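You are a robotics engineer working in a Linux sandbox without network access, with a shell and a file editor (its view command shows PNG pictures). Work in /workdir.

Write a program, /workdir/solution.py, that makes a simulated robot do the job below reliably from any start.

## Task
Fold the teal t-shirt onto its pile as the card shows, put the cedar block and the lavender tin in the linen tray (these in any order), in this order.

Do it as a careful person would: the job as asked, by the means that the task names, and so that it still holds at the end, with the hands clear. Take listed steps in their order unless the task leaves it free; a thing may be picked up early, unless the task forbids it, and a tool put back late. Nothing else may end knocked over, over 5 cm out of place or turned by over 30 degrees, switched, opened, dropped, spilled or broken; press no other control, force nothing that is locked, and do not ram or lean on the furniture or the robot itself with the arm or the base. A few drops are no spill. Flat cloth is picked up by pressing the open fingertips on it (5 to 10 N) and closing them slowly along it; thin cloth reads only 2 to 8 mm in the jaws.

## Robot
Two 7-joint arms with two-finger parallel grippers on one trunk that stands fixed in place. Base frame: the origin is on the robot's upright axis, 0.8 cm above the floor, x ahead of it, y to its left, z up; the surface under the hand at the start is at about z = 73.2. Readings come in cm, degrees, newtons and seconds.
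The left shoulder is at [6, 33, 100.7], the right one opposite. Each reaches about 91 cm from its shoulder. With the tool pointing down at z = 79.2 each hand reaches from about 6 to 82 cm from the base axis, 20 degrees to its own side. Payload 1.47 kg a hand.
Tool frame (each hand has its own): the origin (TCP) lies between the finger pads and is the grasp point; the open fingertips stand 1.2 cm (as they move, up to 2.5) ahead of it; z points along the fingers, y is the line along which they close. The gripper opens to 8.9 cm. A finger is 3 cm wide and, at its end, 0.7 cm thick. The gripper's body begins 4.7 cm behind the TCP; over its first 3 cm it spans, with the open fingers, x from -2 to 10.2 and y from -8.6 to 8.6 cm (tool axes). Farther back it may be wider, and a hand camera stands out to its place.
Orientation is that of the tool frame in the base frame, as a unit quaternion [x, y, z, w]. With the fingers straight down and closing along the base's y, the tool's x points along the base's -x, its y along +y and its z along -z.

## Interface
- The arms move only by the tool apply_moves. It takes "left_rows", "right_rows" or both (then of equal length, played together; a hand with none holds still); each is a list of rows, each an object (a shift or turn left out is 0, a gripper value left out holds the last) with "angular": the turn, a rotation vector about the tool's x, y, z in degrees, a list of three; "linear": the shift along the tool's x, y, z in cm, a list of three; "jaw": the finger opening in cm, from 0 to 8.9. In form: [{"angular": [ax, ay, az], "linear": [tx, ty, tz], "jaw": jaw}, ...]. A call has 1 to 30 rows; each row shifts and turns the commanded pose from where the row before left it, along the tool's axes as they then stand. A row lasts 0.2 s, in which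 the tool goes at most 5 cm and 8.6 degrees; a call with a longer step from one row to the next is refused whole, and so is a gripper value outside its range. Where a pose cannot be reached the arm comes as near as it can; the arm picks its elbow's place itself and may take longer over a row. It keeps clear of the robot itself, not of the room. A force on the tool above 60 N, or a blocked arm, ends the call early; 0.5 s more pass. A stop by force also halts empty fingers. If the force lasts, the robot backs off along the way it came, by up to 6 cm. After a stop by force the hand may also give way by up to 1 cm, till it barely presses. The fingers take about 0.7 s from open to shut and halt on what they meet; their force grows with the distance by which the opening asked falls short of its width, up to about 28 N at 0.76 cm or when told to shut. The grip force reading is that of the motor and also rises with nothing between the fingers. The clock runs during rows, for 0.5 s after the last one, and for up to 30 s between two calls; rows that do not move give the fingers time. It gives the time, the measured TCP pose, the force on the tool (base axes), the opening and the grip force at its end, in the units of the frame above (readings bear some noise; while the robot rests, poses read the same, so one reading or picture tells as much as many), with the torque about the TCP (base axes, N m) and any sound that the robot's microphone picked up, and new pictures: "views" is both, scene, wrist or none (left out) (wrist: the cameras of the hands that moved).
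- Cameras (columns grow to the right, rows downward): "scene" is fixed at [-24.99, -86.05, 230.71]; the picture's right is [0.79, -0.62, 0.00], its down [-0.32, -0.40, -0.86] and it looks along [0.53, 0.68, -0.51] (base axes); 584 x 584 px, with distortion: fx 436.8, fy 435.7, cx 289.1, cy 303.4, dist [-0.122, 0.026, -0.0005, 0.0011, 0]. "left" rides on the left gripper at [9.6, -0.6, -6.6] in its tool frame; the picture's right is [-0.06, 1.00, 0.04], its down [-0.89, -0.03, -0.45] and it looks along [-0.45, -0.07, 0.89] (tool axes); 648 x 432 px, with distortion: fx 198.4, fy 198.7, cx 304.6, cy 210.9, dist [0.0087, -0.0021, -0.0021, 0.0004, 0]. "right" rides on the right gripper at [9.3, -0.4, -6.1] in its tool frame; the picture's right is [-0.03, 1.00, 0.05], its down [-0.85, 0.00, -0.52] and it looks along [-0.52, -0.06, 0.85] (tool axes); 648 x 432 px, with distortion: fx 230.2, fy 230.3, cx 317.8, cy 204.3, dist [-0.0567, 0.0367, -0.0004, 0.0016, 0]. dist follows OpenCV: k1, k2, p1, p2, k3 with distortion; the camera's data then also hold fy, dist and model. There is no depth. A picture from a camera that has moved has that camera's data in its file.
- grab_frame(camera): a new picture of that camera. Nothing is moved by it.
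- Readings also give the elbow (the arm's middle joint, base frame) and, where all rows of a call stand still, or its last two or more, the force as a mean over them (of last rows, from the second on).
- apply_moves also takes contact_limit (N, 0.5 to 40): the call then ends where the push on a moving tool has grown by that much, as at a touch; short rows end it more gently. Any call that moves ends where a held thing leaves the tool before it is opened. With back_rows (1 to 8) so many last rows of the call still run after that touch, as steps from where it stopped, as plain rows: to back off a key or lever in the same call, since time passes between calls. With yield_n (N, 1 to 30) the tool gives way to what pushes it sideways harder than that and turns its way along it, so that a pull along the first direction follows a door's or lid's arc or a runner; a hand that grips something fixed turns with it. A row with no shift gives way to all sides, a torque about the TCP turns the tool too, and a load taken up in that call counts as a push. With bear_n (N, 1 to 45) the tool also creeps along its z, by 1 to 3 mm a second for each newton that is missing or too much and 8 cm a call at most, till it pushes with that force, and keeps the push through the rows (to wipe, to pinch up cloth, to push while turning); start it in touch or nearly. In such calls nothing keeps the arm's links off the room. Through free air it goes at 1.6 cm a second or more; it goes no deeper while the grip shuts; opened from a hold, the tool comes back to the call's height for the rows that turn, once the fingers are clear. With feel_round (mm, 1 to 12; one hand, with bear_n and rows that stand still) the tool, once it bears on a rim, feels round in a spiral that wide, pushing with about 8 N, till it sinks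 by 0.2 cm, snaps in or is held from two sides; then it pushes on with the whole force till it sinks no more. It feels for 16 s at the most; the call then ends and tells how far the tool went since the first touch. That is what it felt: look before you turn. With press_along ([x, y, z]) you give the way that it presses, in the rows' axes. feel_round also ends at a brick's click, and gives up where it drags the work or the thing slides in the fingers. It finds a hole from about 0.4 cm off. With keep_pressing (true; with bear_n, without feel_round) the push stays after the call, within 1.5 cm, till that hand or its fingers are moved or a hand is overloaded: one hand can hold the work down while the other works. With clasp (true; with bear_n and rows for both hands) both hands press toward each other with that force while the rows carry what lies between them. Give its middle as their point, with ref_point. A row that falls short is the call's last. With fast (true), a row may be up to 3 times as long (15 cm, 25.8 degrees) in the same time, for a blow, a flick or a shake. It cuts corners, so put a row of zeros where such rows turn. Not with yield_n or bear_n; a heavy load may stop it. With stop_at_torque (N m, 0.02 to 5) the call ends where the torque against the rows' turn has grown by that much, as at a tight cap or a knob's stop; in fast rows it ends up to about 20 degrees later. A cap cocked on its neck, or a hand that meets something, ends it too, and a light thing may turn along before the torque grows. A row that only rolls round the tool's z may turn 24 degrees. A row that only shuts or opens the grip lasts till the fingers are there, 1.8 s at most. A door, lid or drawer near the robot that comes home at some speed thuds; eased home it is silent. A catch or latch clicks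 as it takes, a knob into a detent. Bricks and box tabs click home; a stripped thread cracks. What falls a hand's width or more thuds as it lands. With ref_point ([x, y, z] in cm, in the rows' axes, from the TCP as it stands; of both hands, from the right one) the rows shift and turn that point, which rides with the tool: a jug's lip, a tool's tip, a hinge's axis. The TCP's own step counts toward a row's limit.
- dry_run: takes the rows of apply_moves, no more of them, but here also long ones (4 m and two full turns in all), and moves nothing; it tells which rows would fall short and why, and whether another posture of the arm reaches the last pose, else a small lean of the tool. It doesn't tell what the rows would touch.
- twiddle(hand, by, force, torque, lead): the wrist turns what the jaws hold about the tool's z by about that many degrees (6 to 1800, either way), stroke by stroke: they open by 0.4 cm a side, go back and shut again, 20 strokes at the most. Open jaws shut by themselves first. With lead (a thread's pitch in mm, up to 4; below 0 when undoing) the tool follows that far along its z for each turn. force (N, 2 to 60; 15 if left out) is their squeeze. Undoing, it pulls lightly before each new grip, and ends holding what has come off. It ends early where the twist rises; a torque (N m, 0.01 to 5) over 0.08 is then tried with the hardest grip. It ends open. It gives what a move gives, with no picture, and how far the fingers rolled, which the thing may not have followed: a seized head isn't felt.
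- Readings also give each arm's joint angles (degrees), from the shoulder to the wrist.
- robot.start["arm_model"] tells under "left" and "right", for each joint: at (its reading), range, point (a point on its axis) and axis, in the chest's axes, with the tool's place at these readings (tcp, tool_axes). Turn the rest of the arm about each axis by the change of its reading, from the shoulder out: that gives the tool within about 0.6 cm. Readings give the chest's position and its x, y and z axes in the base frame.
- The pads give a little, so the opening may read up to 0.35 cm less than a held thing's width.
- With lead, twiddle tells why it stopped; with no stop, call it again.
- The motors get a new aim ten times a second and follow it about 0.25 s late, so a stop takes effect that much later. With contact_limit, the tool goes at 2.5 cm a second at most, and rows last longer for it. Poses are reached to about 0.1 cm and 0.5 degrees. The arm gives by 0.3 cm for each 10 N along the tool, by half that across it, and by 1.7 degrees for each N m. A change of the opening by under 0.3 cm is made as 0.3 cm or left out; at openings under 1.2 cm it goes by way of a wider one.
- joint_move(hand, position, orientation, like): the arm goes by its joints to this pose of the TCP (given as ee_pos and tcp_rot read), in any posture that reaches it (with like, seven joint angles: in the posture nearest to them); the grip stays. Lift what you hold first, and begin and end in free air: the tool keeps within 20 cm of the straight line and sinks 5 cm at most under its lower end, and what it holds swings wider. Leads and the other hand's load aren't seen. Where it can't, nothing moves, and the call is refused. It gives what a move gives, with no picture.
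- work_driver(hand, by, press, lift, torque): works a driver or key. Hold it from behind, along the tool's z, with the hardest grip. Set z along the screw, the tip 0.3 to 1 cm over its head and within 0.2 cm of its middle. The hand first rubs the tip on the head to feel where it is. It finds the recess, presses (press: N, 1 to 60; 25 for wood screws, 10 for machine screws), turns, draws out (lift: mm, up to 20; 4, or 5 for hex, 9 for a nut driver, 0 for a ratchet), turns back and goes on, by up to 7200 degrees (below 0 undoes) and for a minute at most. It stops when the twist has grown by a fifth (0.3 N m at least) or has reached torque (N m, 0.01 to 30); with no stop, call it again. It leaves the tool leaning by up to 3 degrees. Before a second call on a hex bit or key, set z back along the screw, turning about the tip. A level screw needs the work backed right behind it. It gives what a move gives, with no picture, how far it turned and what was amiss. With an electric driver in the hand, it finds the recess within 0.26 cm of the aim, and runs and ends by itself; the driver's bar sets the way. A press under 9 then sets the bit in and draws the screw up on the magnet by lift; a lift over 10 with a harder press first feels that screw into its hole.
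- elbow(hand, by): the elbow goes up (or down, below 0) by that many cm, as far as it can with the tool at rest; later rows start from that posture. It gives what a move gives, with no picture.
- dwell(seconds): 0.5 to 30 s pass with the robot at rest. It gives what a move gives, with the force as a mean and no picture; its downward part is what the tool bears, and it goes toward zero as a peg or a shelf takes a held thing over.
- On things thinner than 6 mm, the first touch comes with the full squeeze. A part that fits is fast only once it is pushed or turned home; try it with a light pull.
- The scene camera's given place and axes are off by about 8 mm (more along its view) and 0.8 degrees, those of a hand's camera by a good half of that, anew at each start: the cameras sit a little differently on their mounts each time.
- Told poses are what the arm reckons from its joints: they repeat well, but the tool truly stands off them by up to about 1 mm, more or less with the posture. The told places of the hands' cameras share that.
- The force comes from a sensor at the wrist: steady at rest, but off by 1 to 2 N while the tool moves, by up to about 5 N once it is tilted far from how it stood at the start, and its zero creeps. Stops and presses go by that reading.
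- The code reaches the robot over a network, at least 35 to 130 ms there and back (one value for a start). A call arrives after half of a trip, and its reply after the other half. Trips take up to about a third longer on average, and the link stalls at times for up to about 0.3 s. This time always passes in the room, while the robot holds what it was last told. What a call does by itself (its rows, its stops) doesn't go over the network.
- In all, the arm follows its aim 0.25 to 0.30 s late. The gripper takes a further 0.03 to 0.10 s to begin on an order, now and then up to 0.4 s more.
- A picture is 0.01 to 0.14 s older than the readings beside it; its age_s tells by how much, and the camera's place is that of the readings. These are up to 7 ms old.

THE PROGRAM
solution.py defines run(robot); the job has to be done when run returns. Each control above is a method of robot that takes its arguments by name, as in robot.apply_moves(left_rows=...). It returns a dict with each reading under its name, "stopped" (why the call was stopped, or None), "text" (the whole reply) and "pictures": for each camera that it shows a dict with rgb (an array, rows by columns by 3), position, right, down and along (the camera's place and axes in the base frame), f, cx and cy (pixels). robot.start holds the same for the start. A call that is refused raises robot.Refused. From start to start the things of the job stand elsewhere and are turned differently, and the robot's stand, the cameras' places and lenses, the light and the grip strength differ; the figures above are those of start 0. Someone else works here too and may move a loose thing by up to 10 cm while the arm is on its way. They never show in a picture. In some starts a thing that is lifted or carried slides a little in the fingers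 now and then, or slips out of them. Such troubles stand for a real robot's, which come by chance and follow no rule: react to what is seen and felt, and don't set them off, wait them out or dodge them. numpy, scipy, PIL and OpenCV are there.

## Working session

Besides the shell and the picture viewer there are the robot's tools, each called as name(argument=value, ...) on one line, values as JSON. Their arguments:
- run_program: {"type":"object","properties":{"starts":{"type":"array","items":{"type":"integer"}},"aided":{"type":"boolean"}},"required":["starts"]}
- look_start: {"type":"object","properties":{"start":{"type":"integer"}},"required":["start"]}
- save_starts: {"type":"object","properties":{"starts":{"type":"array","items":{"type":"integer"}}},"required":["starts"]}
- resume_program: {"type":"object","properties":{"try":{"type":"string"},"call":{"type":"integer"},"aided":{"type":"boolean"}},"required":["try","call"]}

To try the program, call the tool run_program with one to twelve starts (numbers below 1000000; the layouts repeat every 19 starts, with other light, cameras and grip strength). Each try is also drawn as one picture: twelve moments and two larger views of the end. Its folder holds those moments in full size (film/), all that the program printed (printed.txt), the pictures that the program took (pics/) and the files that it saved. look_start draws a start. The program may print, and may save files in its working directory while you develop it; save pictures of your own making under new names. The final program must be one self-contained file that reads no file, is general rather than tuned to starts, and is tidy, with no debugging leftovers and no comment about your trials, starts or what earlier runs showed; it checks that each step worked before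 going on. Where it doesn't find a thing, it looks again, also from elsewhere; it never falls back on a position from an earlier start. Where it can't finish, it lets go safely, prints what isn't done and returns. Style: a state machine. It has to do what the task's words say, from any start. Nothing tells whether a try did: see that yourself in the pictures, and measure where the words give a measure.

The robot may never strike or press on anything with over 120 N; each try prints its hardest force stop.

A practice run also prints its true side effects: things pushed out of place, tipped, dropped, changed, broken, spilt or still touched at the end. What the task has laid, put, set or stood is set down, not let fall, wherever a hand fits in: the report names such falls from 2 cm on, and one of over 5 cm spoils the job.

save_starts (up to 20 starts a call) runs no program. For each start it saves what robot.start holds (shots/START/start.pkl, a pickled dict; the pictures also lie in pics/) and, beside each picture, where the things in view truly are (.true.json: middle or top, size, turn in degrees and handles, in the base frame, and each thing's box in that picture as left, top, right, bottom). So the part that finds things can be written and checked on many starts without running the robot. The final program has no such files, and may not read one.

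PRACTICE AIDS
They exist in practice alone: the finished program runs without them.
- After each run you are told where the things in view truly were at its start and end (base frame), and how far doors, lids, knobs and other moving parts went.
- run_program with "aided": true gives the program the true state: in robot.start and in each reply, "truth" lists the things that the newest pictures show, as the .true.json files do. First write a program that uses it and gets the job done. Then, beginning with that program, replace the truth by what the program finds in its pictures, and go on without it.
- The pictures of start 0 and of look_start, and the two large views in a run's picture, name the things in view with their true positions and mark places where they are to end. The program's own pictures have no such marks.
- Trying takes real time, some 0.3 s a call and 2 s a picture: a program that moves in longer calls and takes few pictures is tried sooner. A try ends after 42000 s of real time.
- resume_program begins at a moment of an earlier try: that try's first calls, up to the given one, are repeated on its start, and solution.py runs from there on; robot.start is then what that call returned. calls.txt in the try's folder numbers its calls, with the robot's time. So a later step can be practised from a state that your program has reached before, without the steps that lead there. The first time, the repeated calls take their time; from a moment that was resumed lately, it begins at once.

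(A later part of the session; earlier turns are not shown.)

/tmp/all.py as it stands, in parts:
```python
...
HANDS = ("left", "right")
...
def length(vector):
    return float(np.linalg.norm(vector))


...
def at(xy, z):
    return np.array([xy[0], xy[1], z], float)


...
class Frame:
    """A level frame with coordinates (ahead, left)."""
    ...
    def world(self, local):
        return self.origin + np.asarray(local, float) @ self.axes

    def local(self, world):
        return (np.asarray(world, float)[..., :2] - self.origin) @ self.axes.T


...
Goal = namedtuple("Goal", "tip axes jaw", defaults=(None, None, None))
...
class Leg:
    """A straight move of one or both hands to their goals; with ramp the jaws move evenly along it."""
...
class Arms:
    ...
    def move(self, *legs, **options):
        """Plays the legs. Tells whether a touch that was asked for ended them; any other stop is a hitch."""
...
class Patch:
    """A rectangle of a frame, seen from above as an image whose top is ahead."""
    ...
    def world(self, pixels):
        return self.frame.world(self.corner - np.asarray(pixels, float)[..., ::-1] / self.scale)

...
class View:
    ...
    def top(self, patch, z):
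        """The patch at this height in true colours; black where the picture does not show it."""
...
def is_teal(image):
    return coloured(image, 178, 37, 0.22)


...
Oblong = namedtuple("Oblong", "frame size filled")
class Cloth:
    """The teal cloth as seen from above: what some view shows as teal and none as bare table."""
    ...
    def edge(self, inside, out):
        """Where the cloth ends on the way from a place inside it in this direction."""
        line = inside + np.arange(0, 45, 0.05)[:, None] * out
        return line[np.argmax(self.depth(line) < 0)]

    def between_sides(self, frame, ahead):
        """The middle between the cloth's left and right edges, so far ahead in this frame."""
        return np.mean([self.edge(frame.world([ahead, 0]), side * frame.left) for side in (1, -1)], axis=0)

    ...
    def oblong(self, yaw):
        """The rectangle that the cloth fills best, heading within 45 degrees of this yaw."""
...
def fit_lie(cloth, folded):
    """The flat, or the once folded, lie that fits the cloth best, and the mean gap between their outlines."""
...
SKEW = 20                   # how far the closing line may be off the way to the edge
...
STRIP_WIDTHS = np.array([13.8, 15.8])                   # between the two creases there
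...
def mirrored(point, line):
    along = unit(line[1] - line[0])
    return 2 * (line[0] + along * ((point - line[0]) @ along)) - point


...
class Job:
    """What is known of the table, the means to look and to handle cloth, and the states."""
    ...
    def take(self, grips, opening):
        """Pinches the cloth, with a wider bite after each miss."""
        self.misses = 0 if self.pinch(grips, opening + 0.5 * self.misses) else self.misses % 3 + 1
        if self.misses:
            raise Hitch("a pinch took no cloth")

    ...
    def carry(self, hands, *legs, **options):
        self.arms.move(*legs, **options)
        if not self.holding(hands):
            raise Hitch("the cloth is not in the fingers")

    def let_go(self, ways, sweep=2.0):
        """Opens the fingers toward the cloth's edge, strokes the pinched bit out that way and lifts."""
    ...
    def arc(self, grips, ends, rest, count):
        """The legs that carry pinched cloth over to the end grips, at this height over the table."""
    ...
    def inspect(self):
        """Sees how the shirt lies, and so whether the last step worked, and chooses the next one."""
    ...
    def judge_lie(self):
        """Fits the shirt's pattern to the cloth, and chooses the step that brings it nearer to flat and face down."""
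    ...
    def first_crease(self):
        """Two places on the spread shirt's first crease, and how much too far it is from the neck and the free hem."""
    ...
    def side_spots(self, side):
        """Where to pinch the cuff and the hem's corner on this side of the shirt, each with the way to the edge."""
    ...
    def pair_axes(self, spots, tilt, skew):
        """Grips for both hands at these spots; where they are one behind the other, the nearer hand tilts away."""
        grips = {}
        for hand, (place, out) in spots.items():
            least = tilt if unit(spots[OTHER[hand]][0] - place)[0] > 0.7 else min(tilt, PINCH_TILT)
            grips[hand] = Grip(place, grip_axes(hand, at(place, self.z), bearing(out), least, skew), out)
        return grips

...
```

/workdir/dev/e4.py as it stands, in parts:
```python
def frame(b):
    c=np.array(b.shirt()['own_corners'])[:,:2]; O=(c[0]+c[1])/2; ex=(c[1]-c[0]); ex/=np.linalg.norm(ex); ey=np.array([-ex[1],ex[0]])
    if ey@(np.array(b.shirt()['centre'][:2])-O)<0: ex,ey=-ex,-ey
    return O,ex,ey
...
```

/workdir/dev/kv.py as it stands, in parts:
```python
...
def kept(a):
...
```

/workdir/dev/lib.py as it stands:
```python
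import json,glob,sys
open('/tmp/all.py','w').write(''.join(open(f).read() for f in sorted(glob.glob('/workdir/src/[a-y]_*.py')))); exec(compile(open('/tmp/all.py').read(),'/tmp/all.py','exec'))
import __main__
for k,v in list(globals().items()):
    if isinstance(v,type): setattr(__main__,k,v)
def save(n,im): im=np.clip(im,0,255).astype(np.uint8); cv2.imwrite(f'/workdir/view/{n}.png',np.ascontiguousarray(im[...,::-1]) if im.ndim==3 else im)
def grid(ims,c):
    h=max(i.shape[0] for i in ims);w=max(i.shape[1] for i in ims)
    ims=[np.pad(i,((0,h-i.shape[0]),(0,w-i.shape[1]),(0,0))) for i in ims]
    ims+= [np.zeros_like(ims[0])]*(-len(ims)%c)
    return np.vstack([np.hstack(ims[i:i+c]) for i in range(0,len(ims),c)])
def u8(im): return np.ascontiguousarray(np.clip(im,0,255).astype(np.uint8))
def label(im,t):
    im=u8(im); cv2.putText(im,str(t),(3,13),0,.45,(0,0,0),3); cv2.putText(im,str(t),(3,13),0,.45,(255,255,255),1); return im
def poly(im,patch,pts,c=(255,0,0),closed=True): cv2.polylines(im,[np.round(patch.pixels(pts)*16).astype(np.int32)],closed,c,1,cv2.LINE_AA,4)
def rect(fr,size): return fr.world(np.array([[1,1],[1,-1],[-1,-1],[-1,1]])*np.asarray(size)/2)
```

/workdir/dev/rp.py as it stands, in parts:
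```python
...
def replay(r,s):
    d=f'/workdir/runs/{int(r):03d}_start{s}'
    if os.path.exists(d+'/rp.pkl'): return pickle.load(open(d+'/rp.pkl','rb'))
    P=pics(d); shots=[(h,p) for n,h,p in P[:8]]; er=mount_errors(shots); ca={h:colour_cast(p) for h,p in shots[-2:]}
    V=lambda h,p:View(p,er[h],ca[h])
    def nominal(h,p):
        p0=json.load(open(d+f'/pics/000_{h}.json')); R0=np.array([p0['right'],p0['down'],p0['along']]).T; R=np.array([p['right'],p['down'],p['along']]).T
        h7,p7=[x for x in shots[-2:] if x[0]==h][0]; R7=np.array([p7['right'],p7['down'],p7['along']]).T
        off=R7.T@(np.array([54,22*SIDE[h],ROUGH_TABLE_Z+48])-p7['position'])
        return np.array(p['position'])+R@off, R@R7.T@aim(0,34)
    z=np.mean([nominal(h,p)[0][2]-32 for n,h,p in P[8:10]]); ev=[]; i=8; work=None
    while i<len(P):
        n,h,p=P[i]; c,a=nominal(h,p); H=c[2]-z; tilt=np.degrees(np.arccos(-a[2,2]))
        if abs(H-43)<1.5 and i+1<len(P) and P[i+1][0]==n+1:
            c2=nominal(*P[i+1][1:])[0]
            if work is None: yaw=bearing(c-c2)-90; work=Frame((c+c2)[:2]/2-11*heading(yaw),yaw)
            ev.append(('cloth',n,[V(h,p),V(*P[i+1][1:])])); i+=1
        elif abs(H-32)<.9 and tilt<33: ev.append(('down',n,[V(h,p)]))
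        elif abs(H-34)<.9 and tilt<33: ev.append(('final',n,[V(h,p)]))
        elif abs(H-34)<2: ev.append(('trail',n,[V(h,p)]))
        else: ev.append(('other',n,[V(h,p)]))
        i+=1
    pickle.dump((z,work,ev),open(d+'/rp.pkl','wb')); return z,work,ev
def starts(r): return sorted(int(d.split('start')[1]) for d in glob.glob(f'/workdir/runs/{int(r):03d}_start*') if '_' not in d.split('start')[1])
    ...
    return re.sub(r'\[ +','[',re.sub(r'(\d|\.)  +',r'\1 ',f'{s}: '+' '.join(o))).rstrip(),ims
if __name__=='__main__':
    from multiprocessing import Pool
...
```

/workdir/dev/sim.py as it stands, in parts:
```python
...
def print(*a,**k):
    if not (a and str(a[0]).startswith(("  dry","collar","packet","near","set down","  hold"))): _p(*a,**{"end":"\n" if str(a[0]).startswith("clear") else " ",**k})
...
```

```bash
cd /workdir; for d in runs/034_start*; do echo $d; grep -E "^on pile|^NOTE neck" $d/printed.txt | paste - - | cut -c1-200; done
```

```text
runs/034_start380
on pile [-8.2 -7.4] [9.7 8. ] [17.7 14.9] 0.88 yaw 5	NOTE neck 0.15 pink 0 flaws [-0.3 -0.2  0.7  0.4 -0.8 -0.1  0.7 -0.7] [0.2 0.1]
on pile [-8.7 -7.3] [9.1 8. ] [17.3 15. ] 0.89 yaw 6	NOTE neck 0.15 pink 0 flaws [-0.7 -0.1  0.1  0.5 -0.3 -0.3  0.7 -0.7] [0.1 0.2]
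runs/034_start381
on pile [-9.9 -7.6] [7.  8.2] [17.1 15.7] 0.89 yaw -2	NOTE neck 0.14 pink 11 flaws [-0.9  0.6 -2.   0.6  0.9  0.   0.6 -0.4] [ 0.3 -0.3]
on pile [-9.1 -7.6] [8.5 7.8] [17.5 15.4] 0.9 yaw 1	NOTE neck 0.14 pink 0 flaws [-0.5  0.3 -0.5  0.2  0.1  0.1  0.7 -0. ] [0.1 0.2]
on pile [-9.2 -7.7] [8.3 8. ] [17.2 15.7] 0.91 yaw 2	NOTE neck 0.13 pink 0 flaws [-0.8  0.6 -0.7  0.5  0.2  0.2  0.8 -0.4] [ 0.2 -0. ]
runs/034_start383
on pile [-8.4 -7.7] [9.4 6.9] [17.9 14.4] 0.92 yaw -1	NOTE neck 0.13 pink 4 flaws [-0.1 -0.7  0.4 -0.7 -0.6  0.1  0.5 -0.1] [-0.4 -0.7]
on pile [-8.7 -7.5] [9.3 7. ] [18.  14.5] 0.91 yaw 0	NOTE neck 0.14 pink 2 flaws [-0.  -0.6  0.3 -0.6 -0.3 -0.   0.6  0.1] [-0.3 -0.2]
runs/034_start385
on pile [-8.8 -7.6] [9.9 8.6] [17.7 14.5] 0.9 yaw 12	NOTE neck 0.09 pink 9 flaws [-0.3 -0.6  0.9  1.  -0.2  0.   0.5  1.3] [0.6 3.4]
on pile [-8.1 -7.4] [10.1  7.7] [17.7 14.1] 0.9 yaw 8	NOTE neck 0.09 pink 8 flaws [-0.3 -1.   1.1  0.1 -0.9 -0.1  0.6  2. ] [0.1 3.2]
runs/034_start386
on pile [-9.5 -7.5] [8.4 7.8] [17.3 15.2] 0.91 yaw 4	NOTE neck 0.14 pink 1 flaws [-0.7  0.1 -0.6  0.2  0.5 -0.1  0.5  0.7] [0.2 1.3]
on pile [-10.2  -7.6] [7.8 7.7] [17.5 15.2] 0.9 yaw 4	NOTE neck 0.13 pink 2 flaws [-0.5  0.1 -1.2  0.1  1.2  0.   0.4  0.3] [0.1 0.9]
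runs/034_start387
on pile [-9.  -8.6] [9.2 8. ] [17.6 16.6] 0.9 yaw 4	NOTE neck 0.13 pink 0 flaws [-0.4  1.5  0.2  0.4 -0.   1.   0.6  0.1] [-0.4  0.2]
on pile [-9.1 -8.3] [9.  8.1] [17.4 16.4] 0.9 yaw 4	NOTE neck 0.13 pink 0 flaws [-0.6  1.3  0.   0.6  0.1  0.8  0.8  0.2] [-0.1  0.6]
runs/034_start388
on pile [-9.1 -8. ] [8.9 7.4] [18.  15.4] 0.91 yaw 0	NOTE neck 0.12 pink 0 flaws [ 0.   0.3 -0.1 -0.2  0.1  0.5  0.7 -1.5] [-0.3 -1.7]
on pile [-9.2 -7.8] [8.8 7.6] [17.9 15.5] 0.9 yaw 1	NOTE neck 0.13 pink 0 flaws [-0.1  0.4 -0.2  0.1  0.2  0.2  0.9 -1.2] [-0.1 -1.2]
runs/034_start390
on pile [-8.3 -8.7] [10.4  7.6] [18.6 16.1] 0.89 yaw 3	NOTE neck 0.16 pink 0 flaws [ 0.6  1.   1.4  0.  -0.7  1.2  1.  -0.4] [-0.5 -0.5]
on pile [-8.5 -8.6] [10.   8.1] [18.4 16.6] 0.89 yaw 2	NOTE neck 0.12 pink 0 flaws [ 0.4  1.5  1.   0.5 -0.5  1.   0.9 -0. ] [-0.2  0. ]
on pile [-8.9 -7.5] [9.2 7.2] [18.  14.4] 0.93 yaw 2	NOTE neck 0.09 pink 1 flaws [ 0.  -0.7  0.2 -0.4 -0.1 -0.   0.7 -1.8] [-0.2 -1.8]
on pile [-8.9 -7.6] [10.   8.1] [18.1 15.1] 0.88 yaw 6	NOTE neck 0.07 pink 0 flaws [ 0.1  0.   1.   0.5 -0.1  0.   0.9 -0.1] [0.2 0.8]
on pile [-9.  -7.4] [9.5 8.7] [18.  15.4] 0.88 yaw 8	NOTE neck 0.11 pink 0 flaws [ 0.   0.3  0.5  1.1  0.  -0.1  0.8 -0.3] [0.5 1.2]
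runs/034_start399
on pile [-8. -8.] [9.8 7.1] [17.4 15.1] 0.91 yaw -4	NOTE neck 0.12 pink 3 flaws [-0.6 -0.   0.8 -0.5 -1.   0.4  0.3 -1.9] [-0.6 -3. ]
on pile [-7.9 -7.8] [9.8 6.5] [17.7 14.3] 0.89 yaw 0	NOTE neck 0.13 pink 11 flaws [-0.3 -0.8  0.8 -1.  -1.1  0.3  0.4 -1.1] [-0.7 -1.8]
on pile [-8.  -7.9] [9.4 6.4] [17.4 14.3] 0.91 yaw 0	NOTE neck 0.13 pink 7 flaws [-0.6 -0.8  0.4 -1.1 -1.   0.3  0.7 -0.9] [-0.7 -1.6]
runs/034_start402
on pile [-8.8 -9. ] [10.1  6.7] [18.4 15.5] 0.9 yaw -4	NOTE neck 0.14 pink 6 flaws [ 0.4  0.4  1.1 -0.9 -0.2  1.4  0.8 -0.4] [-1.  -1.9]
runs/034_start404
on pile [-9.4 -8.4] [8.8 7.2] [18.2 15.7] 0.87 yaw 0	NOTE neck 0.15 pink 3 flaws [ 0.2  0.6 -0.2 -0.3  0.4  0.9  0.6 -1.7] [-0.6 -2.3]
runs/034_start405
on pile [-10.1  -7.5] [8.1 7.4] [18.  14.9] 0.88 yaw 1	NOTE neck 0.13 pink 2 flaws [ 0.  -0.2 -0.9 -0.1  1.1 -0.   0.6 -1.3] [-0.1 -1.3]
on pile [-10.5  -7.5] [7.8 7.2] [18.  14.7] 0.9 yaw 2	NOTE neck 0.13 pink 3 flaws [-0.  -0.4 -1.2 -0.3  1.5 -0.1  0.6 -0.9] [-0.1 -0.8]
on pile [-8.4 -7.6] [9.7 7.1] [18.1 14.8] 0.89 yaw 0	NOTE neck 0.09 pink 2 flaws [ 0.1 -0.3  0.7 -0.4 -0.6  0.1  0.8  0.2] [-0.3  0. ]
on pile [-9.1 -7.4] [9.3 7.4] [18.4 14.7] 0.89 yaw 2	NOTE neck 0.12 pink 0 flaws [ 0.4 -0.4  0.3 -0.1  0.1 -0.1  0.7  0.3] [-0.1  0.5]
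```

```bash
cd /workdir/dev; cat > sw.py <<'EOF'
"""sw.py: strips after fold_side"""
from rp import *
def seq(r,s):
    d=f'/workdir/runs/{int(r):03d}_start{s}'
    if glob.glob(d+'/k*_cloth.pkl'):
        ks=kept(f'{r}_{s}/cloth'); return ks[0][1][2],ks[0][1][1],[(n,k[0]) for n,k in ks]
    z,work,ev=replay(r,s); return z,work,[(f'{s}/{n}',v) for k,n,v in ev if k=='cloth']
def one(a):
    r,s=a; z,work,ev=seq(r,s); tab=Patch(work,(-5,48),(-70,70),5); out=[]
    for i in range(1,len(ev)):
        try: c=Cloth(ev[i][1],tab,z+1.0); p=Cloth(ev[i-1][1],tab,z+.3)
        except Hitch: continue
        ob=c.oblong(work.yaw+90)
        if not(31<ob.size[0]<37 and 12<ob.size[1]<18.5 and ob.filled>.78 and p.area>c.area+120): continue
        lie,m=fit_lie(p,True)
        if m>.32: continue
        j=Job(Rb); j.cloth,j.lie=p,lie; sur=j.first_crease()[1]; side=lie.open_side
        ob=c.oblong(lie.frame.yaw); f=ob.frame; L=ob.size[0]
        W=[length(c.edge(f.world([a-L/2,0]),f.left)-c.edge(f.world([a-L/2,0]),-f.left)) for a in (3,10,17,24,L-4.5)]
        mid=f.local(c.between_sides(f,L/2-5))[1]
        rim=f.local(c.rim); pk=[rim[(rim[:,1]-mid)*q>1][np.argmax(rim[(rim[:,1]-mid)*q>1][:,0])] for q in (1,-1)]
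        pa=Patch(Frame(f.world([L/2,mid]),f.yaw),(-16,2),(-10,10),8); im=u8(ev[i][1][side<0].top(pa,z+.6)); 
        if side<0: im=im[:,::-1].copy()
        out.append((f"{r} {ev[i][0]:14} side{side:2d} sc{lie.scale:.2f} m{m:.2f} sur{sur} W{np.array(W)} L{L:.1f} peaks{side*(np.array(pk)[:,1]-mid)[::side]}",label(im,f"{r} {ev[i][0][:8]}"),[int(s)+1000*0,side,*sur,*W,lie.scale,side*(np.array(pk)[:,1].mean()-mid)]))
    return out
if __name__=='__main__':
    from multiprocessing import Pool
    res=sum(Pool(2).map(one,[(r,s) for r in sys.argv[1:] for s in starts(r)]),[])
    res.sort(key=lambda x:x[2][0])
    for t,_,_ in res: print(t)
    pickle.dump(res,open('sw.pkl','wb'))
    save('a',grid([i for _,i,_ in res],11))
EOF
timeout 570 python3 sw.py 32 34
```

```text
32 380/272        side-1 sc0.91 m0.25 sur[-1.3 -0.6] W[12.6 12.8 13.5 13.5 14.7] L31.8 peaks[ 2.8 -5.4]
32 380/327        side-1 sc0.96 m0.10 sur[0.7 0.5] W[12.9 14.  15.1 14.5 14.7] L33.2 peaks[ 3.4 -4.5]
32 380/450        side-1 sc0.94 m0.19 sur[-0.8  0.5] W[12.2 13.1 13.6 13.7 14.6] L33.3 peaks[ 3.1 -1.1]
34 380/19_cloth   side-1 sc0.91 m0.22 sur[-0.4  0.1] W[12.1 13.4 14.7 14.7 15.8] L32.1 peaks[ 3.7 -5.1]
34 380/29_cloth   side-1 sc0.94 m0.15 sur[-0.5  0.5] W[12.1 12.9 13.9 14.1 14.9] L33.1 peaks[ 3.9 -4.6]
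32 381/258        side-1 sc0.98 m0.10 sur[1.2 0.5] W[12.7 14.5 14.9 14.5 14.1] L33.7 peaks[ 5.2 -3.2]
34 381/30_cloth   side-1 sc0.96 m0.11 sur[0.1 0.5] W[12.1 13.7 14.4 15.1 15.5] L33.8 peaks[ 4.3 -4.3]
34 381/44_cloth   side-1 sc0.96 m0.13 sur[-0.2  0.7] W[11.2 13.1 14.3 14.9 15.9] L34.3 peaks[ 3.4 -1.1]
34 381/53_cloth   side-1 sc0.95 m0.12 sur[0.5 0.3] W[11.1 13.  14.6 15.1 15.4] L34.1 peaks[ 4.3 -3.5]
32 382/124        side-1 sc0.95 m0.19 sur[-1.  -0.4] W[12.7 13.1 13.3 12.8 13.8] L33.3 peaks[ 4.  -4.4]
32 383/116        side-1 sc0.92 m0.21 sur[-1.  -1.4] W[11.8 12.4 13.1 12.9 14.1] L33.6 peaks[ 4.2 -4.2]
32 383/185        side-1 sc0.94 m0.26 sur[-1.2 -0.2] W[11.7 13.3 13.6 13.  13.7] L32.9 peaks[ 2.9 -1. ]
32 383/461        side-1 sc0.92 m0.23 sur[0.6 0.2] W[12.7 14.1 14.7 14.5 15.1] L32.6 peaks[ 5.  -3.2]
32 383/603        side-1 sc0.93 m0.20 sur[-0.1  1. ] W[11.5 13.3 13.4 12.5 13.1] L33.1 peaks[ 5.3 -3.4]
32 383/718        side-1 sc0.91 m0.26 sur[ 0.3 -0.4] W[11.4 12.4 13.7 13.7 14.2] L32.7 peaks[ 5.1 -3.7]
32 383/872        side-1 sc0.91 m0.23 sur[-0.6  0.5] W[12.9 13.2 13.2 13.5 14.1] L31.9 peaks[ 4.4 -4.3]
34 383/12_cloth   side-1 sc0.96 m0.12 sur[-0.6  0.1] W[12.5 13.  13.9 13.6 14.1] L33.6 peaks[ 4.5 -4.1]
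32 384/114        side-1 sc0.96 m0.07 sur[-0.3 -0.4] W[11.9 13.7 13.8 13.7 13.9] L33.5 peaks[ 2.7 -4.3]
32 385/116        side-1 sc0.93 m0.22 sur[0.3 0.4] W[13.6 14.3 14.1 13.5 14.4] L32.8 peaks[ 5.1 -3.4]
32 385/429        side-1 sc0.92 m0.24 sur[-0.6  0.3] W[12.7 13.4 13.5 12.9 13.9] L32.0 peaks[ 4.3 -4.2]
32 385/557        side-1 sc0.93 m0.18 sur[0.6 0.5] W[14.3 14.3 14.2 13.6 14.3] L32.9 peaks[ 5.1 -3.3]
32 385/856        side-1 sc0.90 m0.30 sur[-1.   0.2] W[13.9 13.7 13.5 14.5 14.9] L31.4 peaks[ 3.3 -4.7]
32 385/1017       side-1 sc0.90 m0.27 sur[ 0.2 -0.3] W[13.3 13.1 12.7 12.8 13.7] L32.3 peaks[ 5.1 -3.1]
34 385/18_cloth   side-1 sc0.93 m0.22 sur[-0.4 -0.1] W[13.5 13.7 13.7 13.9 14.7] L32.9 peaks[ 4.1 -4.6]
34 385/30_cloth   side-1 sc0.96 m0.14 sur[0.7 0.1] W[13.3 13.6 14.2 13.8 14. ] L34.0 peaks[ 5.3 -3.3]
34 385/47_cloth   side-1 sc0.95 m0.17 sur[-0.2  0.4] W[12.8 12.6 13.4 13.2 14.4] L33.2 peaks[ 4.8 -4. ]
34 385/55_cloth   side-1 sc0.95 m0.12 sur[0.8 1.7] W[13.6 14.3 14.1 13.4 14.2] L33.5 peaks[ 5.6 -3. ]
32 386/248        side-1 sc0.90 m0.31 sur[-0.7 -0.7] W[12.3 12.4 12.4 12.6 13.7] L33.1 peaks[ 4.4 -4. ]
32 386/434        side-1 sc0.94 m0.23 sur[-0.8  0.3] W[11.5 12.9 13.1 12.7 13.8] L33.8 peaks[ 4.5 -3.7]
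34 386/12_cloth   side-1 sc0.93 m0.19 sur[ 0.1 -0.7] W[11.9 12.7 14.  14.  13.9] L34.1 peaks[ 4.3 -4.1]
32 387/160        side 1 sc0.94 m0.13 sur[-0.9 -1.1] W[12.9 13.3 13.4 13.7 14.3] L34.0 peaks[ 4.8 -1.6]
32 387/264        side 1 sc0.94 m0.13 sur[-0.2  0.5] W[12.3 13.7 14.  13.6 13.9] L33.7 peaks[ 5.2 -3.6]
32 387/378        side 1 sc0.93 m0.16 sur[ 0.3 -0.2] W[13.2 14.  14.1 13.7 13.9] L33.4 peaks[ 5.6 -2.8]
32 387/597        side 1 sc0.96 m0.15 sur[ 0.2 -1. ] W[13.5 13.1 12.9 12.9 13.6] L34.1 peaks[ 5.8 -3.1]
32 387/726        side 1 sc0.95 m0.11 sur[0.4 1.1] W[12.9 13.3 13.3 13.1 13.7] L34.0 peaks[ 5.8 -2.9]
34 387/19_cloth   side-1 sc0.96 m0.17 sur[1.  1.1] W[12.4 13.1 14.1 14.6 14.9] L34.2 peaks[ 5.4 -3. ]
32 388/101        side-1 sc0.97 m0.10 sur[0.4 0.5] W[11.9 13.7 15.  14.4 14.3] L34.3 peaks[ 4.5 -3.7]
32 388/215        side-1 sc0.97 m0.13 sur[-0.2 -0.7] W[11.9 13.  14.  14.3 14.3] L33.9 peaks[ 4.2 -3.8]
34 388/12_cloth   side-1 sc0.98 m0.11 sur[-0.9  0.4] W[12.2 13.2 14.  14.7 14.7] L35.1 peaks[ 3.  -4.7]
32 389/234        side 1 sc0.95 m0.09 sur[ 0.6 -1. ] W[12.3 13.2 13.9 13.4 13.9] L34.1 peaks[ 5.  -3.5]
32 390/159        side 1 sc0.95 m0.16 sur[-0.1  1.2] W[14.2 14.7 15.  14.7 15. ] L34.0 peaks[ 3.6 -1.2]
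32 390/359        side 1 sc0.97 m0.14 sur[ 0.5 -1.2] W[12.9 12.9 13.9 13.4 14.2] L33.7 peaks[ 5.4 -2.8]
34 390/12_cloth   side-1 sc0.98 m0.09 sur[1.2 0.5] W[11.9 12.9 14.7 15.1 15.3] L34.7 peaks[ 5.  -3.2]
34 390/28_cloth   side 1 sc0.96 m0.15 sur[ 0.5 -0.9] W[13.5 14.  14.  14.2 14.3] L33.7 peaks[ 5.7 -2.8]
34 390/46_cloth   side 1 sc0.95 m0.19 sur[-0.8  0.7] W[13.9 14.1 14.1 13.3 14.9] L34.2 peaks[ 3.7 -3.5]
32 391/132        side 1 sc0.97 m0.14 sur[-0.1  0.1] W[13.9 14.9 14.5 14.  13.7] L34.3 peaks[ 5.  -3.8]
34 399/13_cloth   side-1 sc0.95 m0.17 sur[-0.7  0. ] W[12.3 12.9 13.9 14.3 14.5] L34.2 peaks[ 3.6 -1.2]
34 399/32_cloth   side-1 sc0.95 m0.16 sur[-1.   0.3] W[12.2 13.4 14.  13.7 14.4] L32.9 peaks[ 3.4 -5. ]
34 402/13_cloth   side-1 sc0.97 m0.08 sur[-1.1  0.4] W[12.  12.6 13.7 13.8 14.6] L34.0 peaks[ 3.9 -4.3]
34 402/33_cloth   side-1 sc0.97 m0.08 sur[0.8 1.9] W[12.7 13.7 13.8 14.3 14.3] L34.5 peaks[ 4.9 -3.5]
34 404/12_cloth   side-1 sc0.97 m0.17 sur[-0.9  0. ] W[12.4 13.1 14.3 14.3 14.9] L34.8 peaks[ 3.9 -4.7]
34 405/15_cloth   side-1 sc0.97 m0.06 sur[-1.2  1.2] W[11.2 12.2 13.3 13.3 13.7] L34.5 peaks[ 3.9 -4.4]
34 405/41_cloth   side-1 sc0.96 m0.19 sur[-0.9 -1. ] W[10.4 11.6 13.2 13.  15. ] L34.2 peaks[ 5.  -2.8]
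34 405/48_cloth   side-1 sc0.95 m0.13 sur[-0.6  0.5] W[12.4 13.6 14.1 13.6 13.8] L33.4 peaks[ 3.4 -5. ]
```

View /workdir/view/a.png

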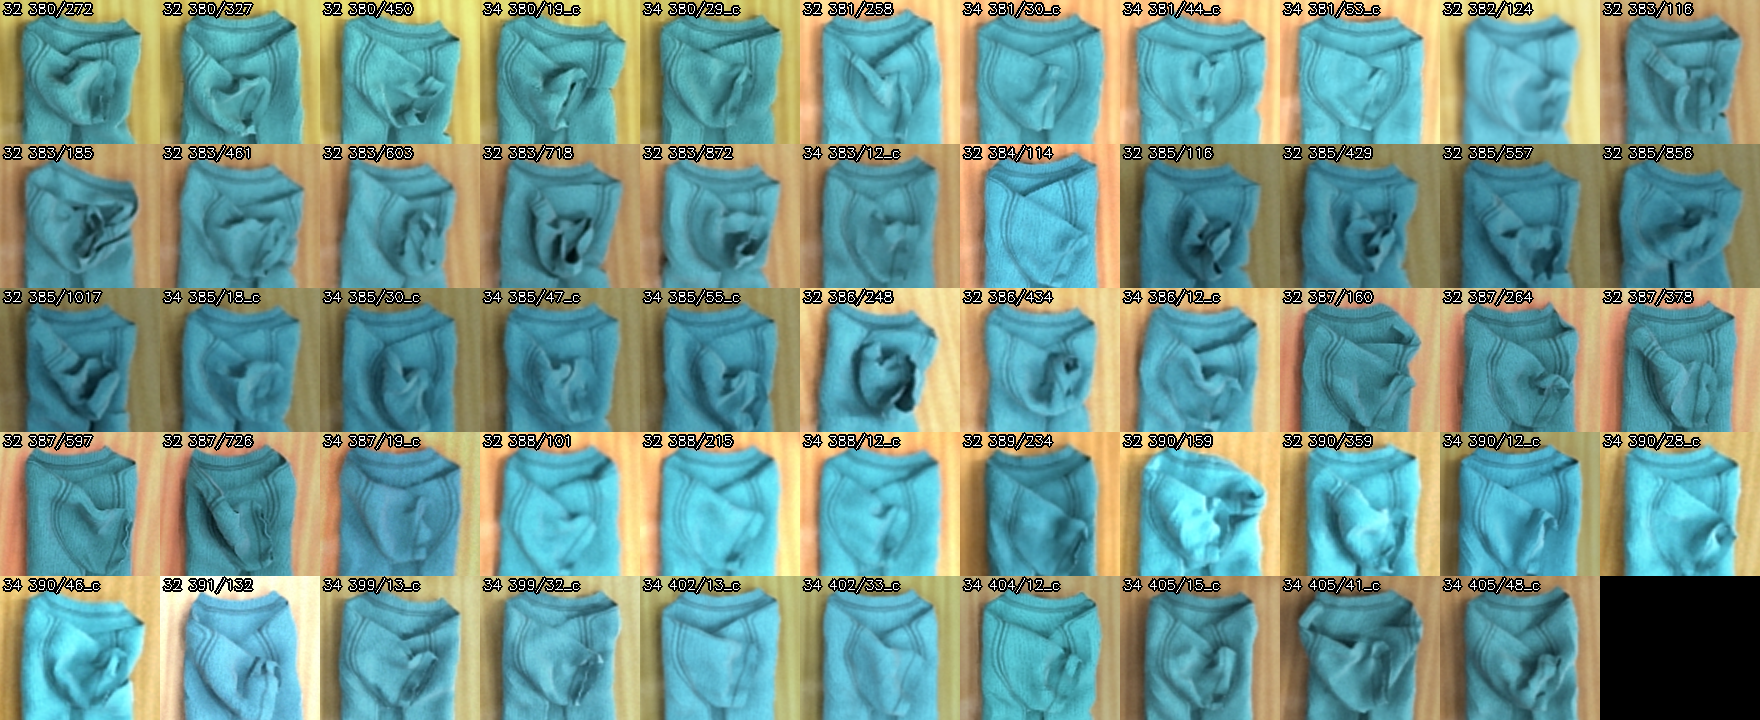

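```bash
cd /workdir; cat > dev/res.py <<'EOF'
RUN = int(os.getcwd().split('/')[-1][:3])
V = {38: dict(shift=0, pat=0, rest=1.5), 39: dict(shift=1.8, pat=0, rest=1.5), 40: dict(shift=0, pat=1, rest=1.5)}[RUN]
print('VARIANT', V)
def fold_side(self, V=V):
    shirt, side = self.lie.frame, self.lie.open_side
    out = side * shirt.left
    done, (at_neck, at_hem) = self.first_crease()
    crease = done + np.outer(STRIP_WIDTHS + [min(at_neck / 2, at_hem), at_neck / 2], out)
    places = {hand: place for hand, (place, _) in zip(HANDS[::side], self.side_spots(side))}
    cuff = HANDS[::side][0]
    grips = self.pair_axes({hand: (places[hand], out) for hand in HANDS}, 0, SKEW)
    ends = self.pair_axes({hand: (mirrored(places[hand], crease) + 2 * out + (hand == cuff) * V['shift'] * shirt.ahead, -out) for hand in HANDS}, 0, SKEW)
    self.take(grips, 3.5)
    self.folds, self.laid, self.oblong = 2, None, Oblong(shirt, None, None)
    self.carry(HANDS, *self.arc(grips, ends, V['rest'], 8))
    self.let_go(dict.fromkeys(HANDS, -out))
    if V['pat']:
        p = ends[cuff].place + 1.5 * out - 3 * shirt.ahead
        self.arms.move(Leg({cuff: Goal(at(p, self.z + 6), None, 2.5)}), Leg({cuff: Goal(at(p, self.z + 1.0))}, rows=4), Leg({}), Leg({cuff: Goal(at(p, self.z + 7))}))
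    return self.inspect
j.inspect(); j.judge_lie()
s = fold_side(j)
while s.__name__ not in ('fetch', 'untangle', 'spread', 'smooth', 'hang_by_cuffs'):
    print('STATE', s.__name__); s = s()
print('NEXT', s.__name__)
EOF
```

```text
(no output)
```

resume_program(try="034_start385", call=144, aided=true)

```text
start 385: the program ran to its end; ended at 406 s after 45 calls; force stops 0; side effects: none; picture: runs/038_start385/film.png
truly, at the start (base frame, cm): teal baby t-shirt middle [77.7, 35.9, 77.5], its own corners (two of the hem, then the upper outer ends) [[73.3, 31.7, 74.3], [76.5, 33.6, 74.3], [86.4, 31.7, 74.7], [73.4, 44.6, 74.2]], the middle of its top edge [85.5, 41.1, 74.8], 24% lying open; cedar block middle [55.1, 47.4, 75.1], turned -71.0 degrees; linen tray top [73.3, -26.0, 74.5], turned -87.0 degrees; lavender tin middle [56.2, 34.6, 75.3], turned 36.0 degrees; folded baby t-shirt middle [68.4, -26.8, 77.5], turned -86.0 degrees; folded baby t-shirt middle [68.9, -26.1, 75.5], turned -88.0 degrees; linen tray middle [73.3, -26.0, 75.2], turned -87.0 degrees
truly, at the end (base frame, cm): teal baby t-shirt middle [67.8, -26.8, 80.0], its own corners (two of the hem, then the upper outer ends) [[75.5, -23.5, 78.9], [76.0, -26.8, 79.1], [70.6, -20.8, 81.1], [71.0, -30.4, 79.8]], the middle of its top edge [76.5, -25.7, 79.0], 24% lying open; cedar block middle [55.1, 47.4, 75.1], turned -71.0 degrees; linen tray top [73.3, -26.0, 74.5], turned -87.0 degrees; lavender tin middle [56.3, 35.3, 75.3], turned 38.0 degrees; folded baby t-shirt middle [68.4, -26.8, 77.5], turned -86.0 degrees; folded baby t-shirt middle [68.9, -26.1, 75.5], turned -88.0 degrees; linen tray middle [73.3, -26.0, 75.2], turned -87.0 degrees; folding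 card middle [96.1, -23.1, 85.8], turned -84.0 degrees
truly, parts that move: brown carton back wall turns from 90 (shut) to 0 (open) degrees: 178 at the start, 178 to 178 on the way, 178 at the end; brown carton left bottom flap turns from 90 (shut) to 0 (open) degrees: 0 at the start, 0 to 0 on the way, 0 at the end; brown carton back bottom flap turns from 90 (shut) to 0 (open) degrees: 0 at the start, 0 to 0 on the way, 0 at the end; brown carton back top flap turns from 90 (shut) to 0 (open) degrees: 0 at the start, 0 to 0 on the way, 0 at the end
```

resume_program(try="034_start385", call=144, aided=true)

```text
start 385: the program ran to its end; ended at 409 s after 45 calls; force stops 0; side effects: none; picture: runs/039_start385/film.png
truly, at the start (base frame, cm): teal baby t-shirt middle [77.7, 35.9, 77.5], its own corners (two of the hem, then the upper outer ends) [[73.3, 31.7, 74.3], [76.5, 33.6, 74.3], [86.4, 31.7, 74.7], [73.4, 44.6, 74.2]], the middle of its top edge [85.5, 41.1, 74.8], 24% lying open; cedar block middle [55.1, 47.4, 75.1], turned -71.0 degrees; linen tray top [73.3, -26.0, 74.5], turned -87.0 degrees; lavender tin middle [56.2, 34.6, 75.3], turned 36.0 degrees; folded baby t-shirt middle [68.4, -26.8, 77.5], turned -86.0 degrees; folded baby t-shirt middle [68.9, -26.1, 75.5], turned -88.0 degrees; linen tray middle [73.3, -26.0, 75.2], turned -87.0 degrees
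truly, at the end (base frame, cm): teal baby t-shirt middle [68.1, -27.2, 80.0], its own corners (two of the hem, then the upper outer ends) [[76.1, -22.7, 78.9], [75.8, -28.0, 79.2], [72.0, -22.1, 81.2], [71.9, -31.6, 79.9]], the middle of its top edge [77.1, -27.6, 78.6], 25% lying open; cedar block middle [55.1, 47.4, 75.1], turned -71.0 degrees; linen tray top [73.3, -26.0, 74.5], turned -87.0 degrees; lavender tin middle [56.3, 35.3, 75.3], turned 38.0 degrees; folded baby t-shirt middle [68.4, -26.8, 77.5], turned -86.0 degrees; folded baby t-shirt middle [68.9, -26.1, 75.5], turned -88.0 degrees; linen tray middle [73.3, -26.0, 75.2], turned -87.0 degrees; folding card middle [96.1, -23.1, 85.8], turned -84.0 degrees
truly, parts that move: brown carton back wall turns from 90 (shut) to 0 (open) degrees: 178 at the start, 178 to 178 on the way, 178 at the end; brown carton left bottom flap turns from 90 (shut) to 0 (open) degrees: 0 at the start, 0 to 0 on the way, 0 at the end; brown carton back bottom flap turns from 90 (shut) to 0 (open) degrees: 0 at the start, 0 to 0 on the way, 0 at the end; brown carton back top flap turns from 90 (shut) to 0 (open) degrees: 0 at the start, 0 to 0 on the way, 0 at the end
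```

resume_program(try="034_start385", call=144, aided=true)

```text
start 385: the program ran to its end; ended at 409 s after 46 calls; force stops 0; side effects: none; picture: runs/040_start385/film.png
truly, at the start (base frame, cm): teal baby t-shirt middle [77.7, 35.9, 77.5], its own corners (two of the hem, then the upper outer ends) [[73.3, 31.7, 74.3], [76.5, 33.6, 74.3], [86.4, 31.7, 74.7], [73.4, 44.6, 74.2]], the middle of its top edge [85.5, 41.1, 74.8], 24% lying open; cedar block middle [55.1, 47.4, 75.1], turned -71.0 degrees; linen tray top [73.3, -26.0, 74.5], turned -87.0 degrees; lavender tin middle [56.2, 34.6, 75.3], turned 36.0 degrees; folded baby t-shirt middle [68.4, -26.8, 77.5], turned -86.0 degrees; folded baby t-shirt middle [68.9, -26.1, 75.5], turned -88.0 degrees; linen tray middle [73.3, -26.0, 75.2], turned -87.0 degrees
truly, at the end (base frame, cm): teal baby t-shirt middle [68.0, -27.7, 80.0], its own corners (two of the hem, then the upper outer ends) [[76.5, -21.4, 79.2], [75.4, -28.5, 79.1], [71.8, -22.5, 81.2], [70.0, -31.7, 79.7]], the middle of its top edge [77.2, -27.4, 78.6], 25% lying open; cedar block middle [55.1, 47.4, 75.1], turned -71.0 degrees; linen tray top [73.3, -26.0, 74.5], turned -87.0 degrees; lavender tin middle [56.3, 35.3, 75.3], turned 38.0 degrees; folded baby t-shirt middle [68.4, -26.8, 77.5], turned -86.0 degrees; folded baby t-shirt middle [68.9, -26.1, 75.5], turned -88.0 degrees; linen tray middle [73.3, -26.0, 75.2], turned -87.0 degrees; folding card middle [96.1, -23.1, 85.8], turned -84.0 degrees
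truly, parts that move: brown carton back wall turns from 90 (shut) to 0 (open) degrees: 178 at the start, 178 to 178 on the way, 178 at the end; brown carton left bottom flap turns from 90 (shut) to 0 (open) degrees: 0 at the start, 0 to 0 on the way, 0 at the end; brown carton back bottom flap turns from 90 (shut) to 0 (open) degrees: 0 at the start, 0 to 0 on the way, 0 at the end; brown carton back top flap turns from 90 (shut) to 0 (open) degrees: 0 at the start, 0 to 0 on the way, 0 at the end
```

```bash
cd /workdir; grep -hE "^VARIANT|TRUE top|^oblong|^on pile|^NOTE (neck|drift)|^NEXT|CRASH" runs/0{38,39,40}_start385/printed.txt | cut -c1-160
cat > dev/t5.py <<'EOF'
"""t5.py RUN_START...: all cloth and final looks of resumed runs"""
from kv import *
ims=[]
def con(im):
    m=is_teal(im); g=im.mean(2); lo,hi=np.percentile(g[m],[1,97]); return np.where(m[...,None],((g-lo)/(hi-lo)*200+30)[...,None]*[.6,1,1],im*.7)
for a in sys.argv[1:]:
    row=[]
    for n,(views,work,z,_) in kept(a+'/cloth+final')[1:5]:
        cl=Cloth(views,Patch(work,(-5,48),(-70,70),5),z+.3); c=work.local(cl.middle)
        R=20 if cl.area>330 else 12.5; pa=Patch(work,(c[0]-R,c[0]+R),(c[1]-R,c[1]+R),140/R); row.append(label(cv2.resize(con(views[-1].top(pa,z+.4)),(280,280)),a[:3]+n))
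    ims+=row+[row[0]*0]*(4-len(row))
save('a',grid(ims,4))
EOF
cd dev; python3 t5.py 38_385 39_385 40_385
```

```text
VARIANT {'shift': 0, 'pat': 0, 'rest': 1.5}
  TRUE top 2.9
  TRUE top 4.1
oblong [32.8 14.4] 0.88 [24.7  0.4] 86
  TRUE top 4.1
oblong [34.7 14.4] 0.85 [18.3 -8.5] 23
NOTE drift -2.5
  TRUE top 3.8
oblong [16.9 14.6] 0.93 [16.  -9.6] 24
on pile [-8.6 -7.2] [9.7 7.3] [18.1 14.3] 0.89 yaw 4
  TRUE top 8.7
NOTE neck 0.13 pink 4 flaws [ 0.1 -0.8  0.7 -0.3 -0.4 -0.3  0.8 -0.3] [-0.2  0.1]
NEXT smooth
VARIANT {'shift': 1.8, 'pat': 0, 'rest': 1.5}
  TRUE top 2.9
  TRUE top 3.9
oblong [32.9 14.3] 0.88 [24.7  0.5] 86
  TRUE top 4.0
oblong [34.3 14.6] 0.86 [18.9 -8.8] 23
NOTE drift -1.0
  TRUE top 3.9
oblong [17.2 14.4] 0.91 [16.9 -8.6] 21
on pile [-8.4 -8.2] [9.2 6.9] [17.6 15.2] 0.88 yaw -1
  TRUE top 9.0
NOTE neck 0.13 pink 8 flaws [-0.4  0.1  0.2 -0.6 -0.6  0.7  0.6 -1.3] [-0.6 -2. ]
NEXT fetch
VARIANT {'shift': 0, 'pat': 1, 'rest': 1.5}
  TRUE top 2.9
  TRUE top 3.6
oblong [32.7 14.5] 0.89 [24.6  0.4] 86
  TRUE top 3.5
oblong [34.  14.6] 0.86 [18.5 -8.8] 22
NOTE drift -1.7
  TRUE top 3.9
oblong [17.3 15. ] 0.89 [16.2 -9.4] 19
on pile [-8.7 -8.3] [9.3 6.4] [18.  14.6] 0.9 yaw 0
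  TRUE top 8.4
NOTE neck 0.15 pink 13 flaws [ 0.  -0.5  0.3 -1.2 -0.3  0.7  0.4 -0.6] [-0.9 -1.6]
NEXT smooth
```

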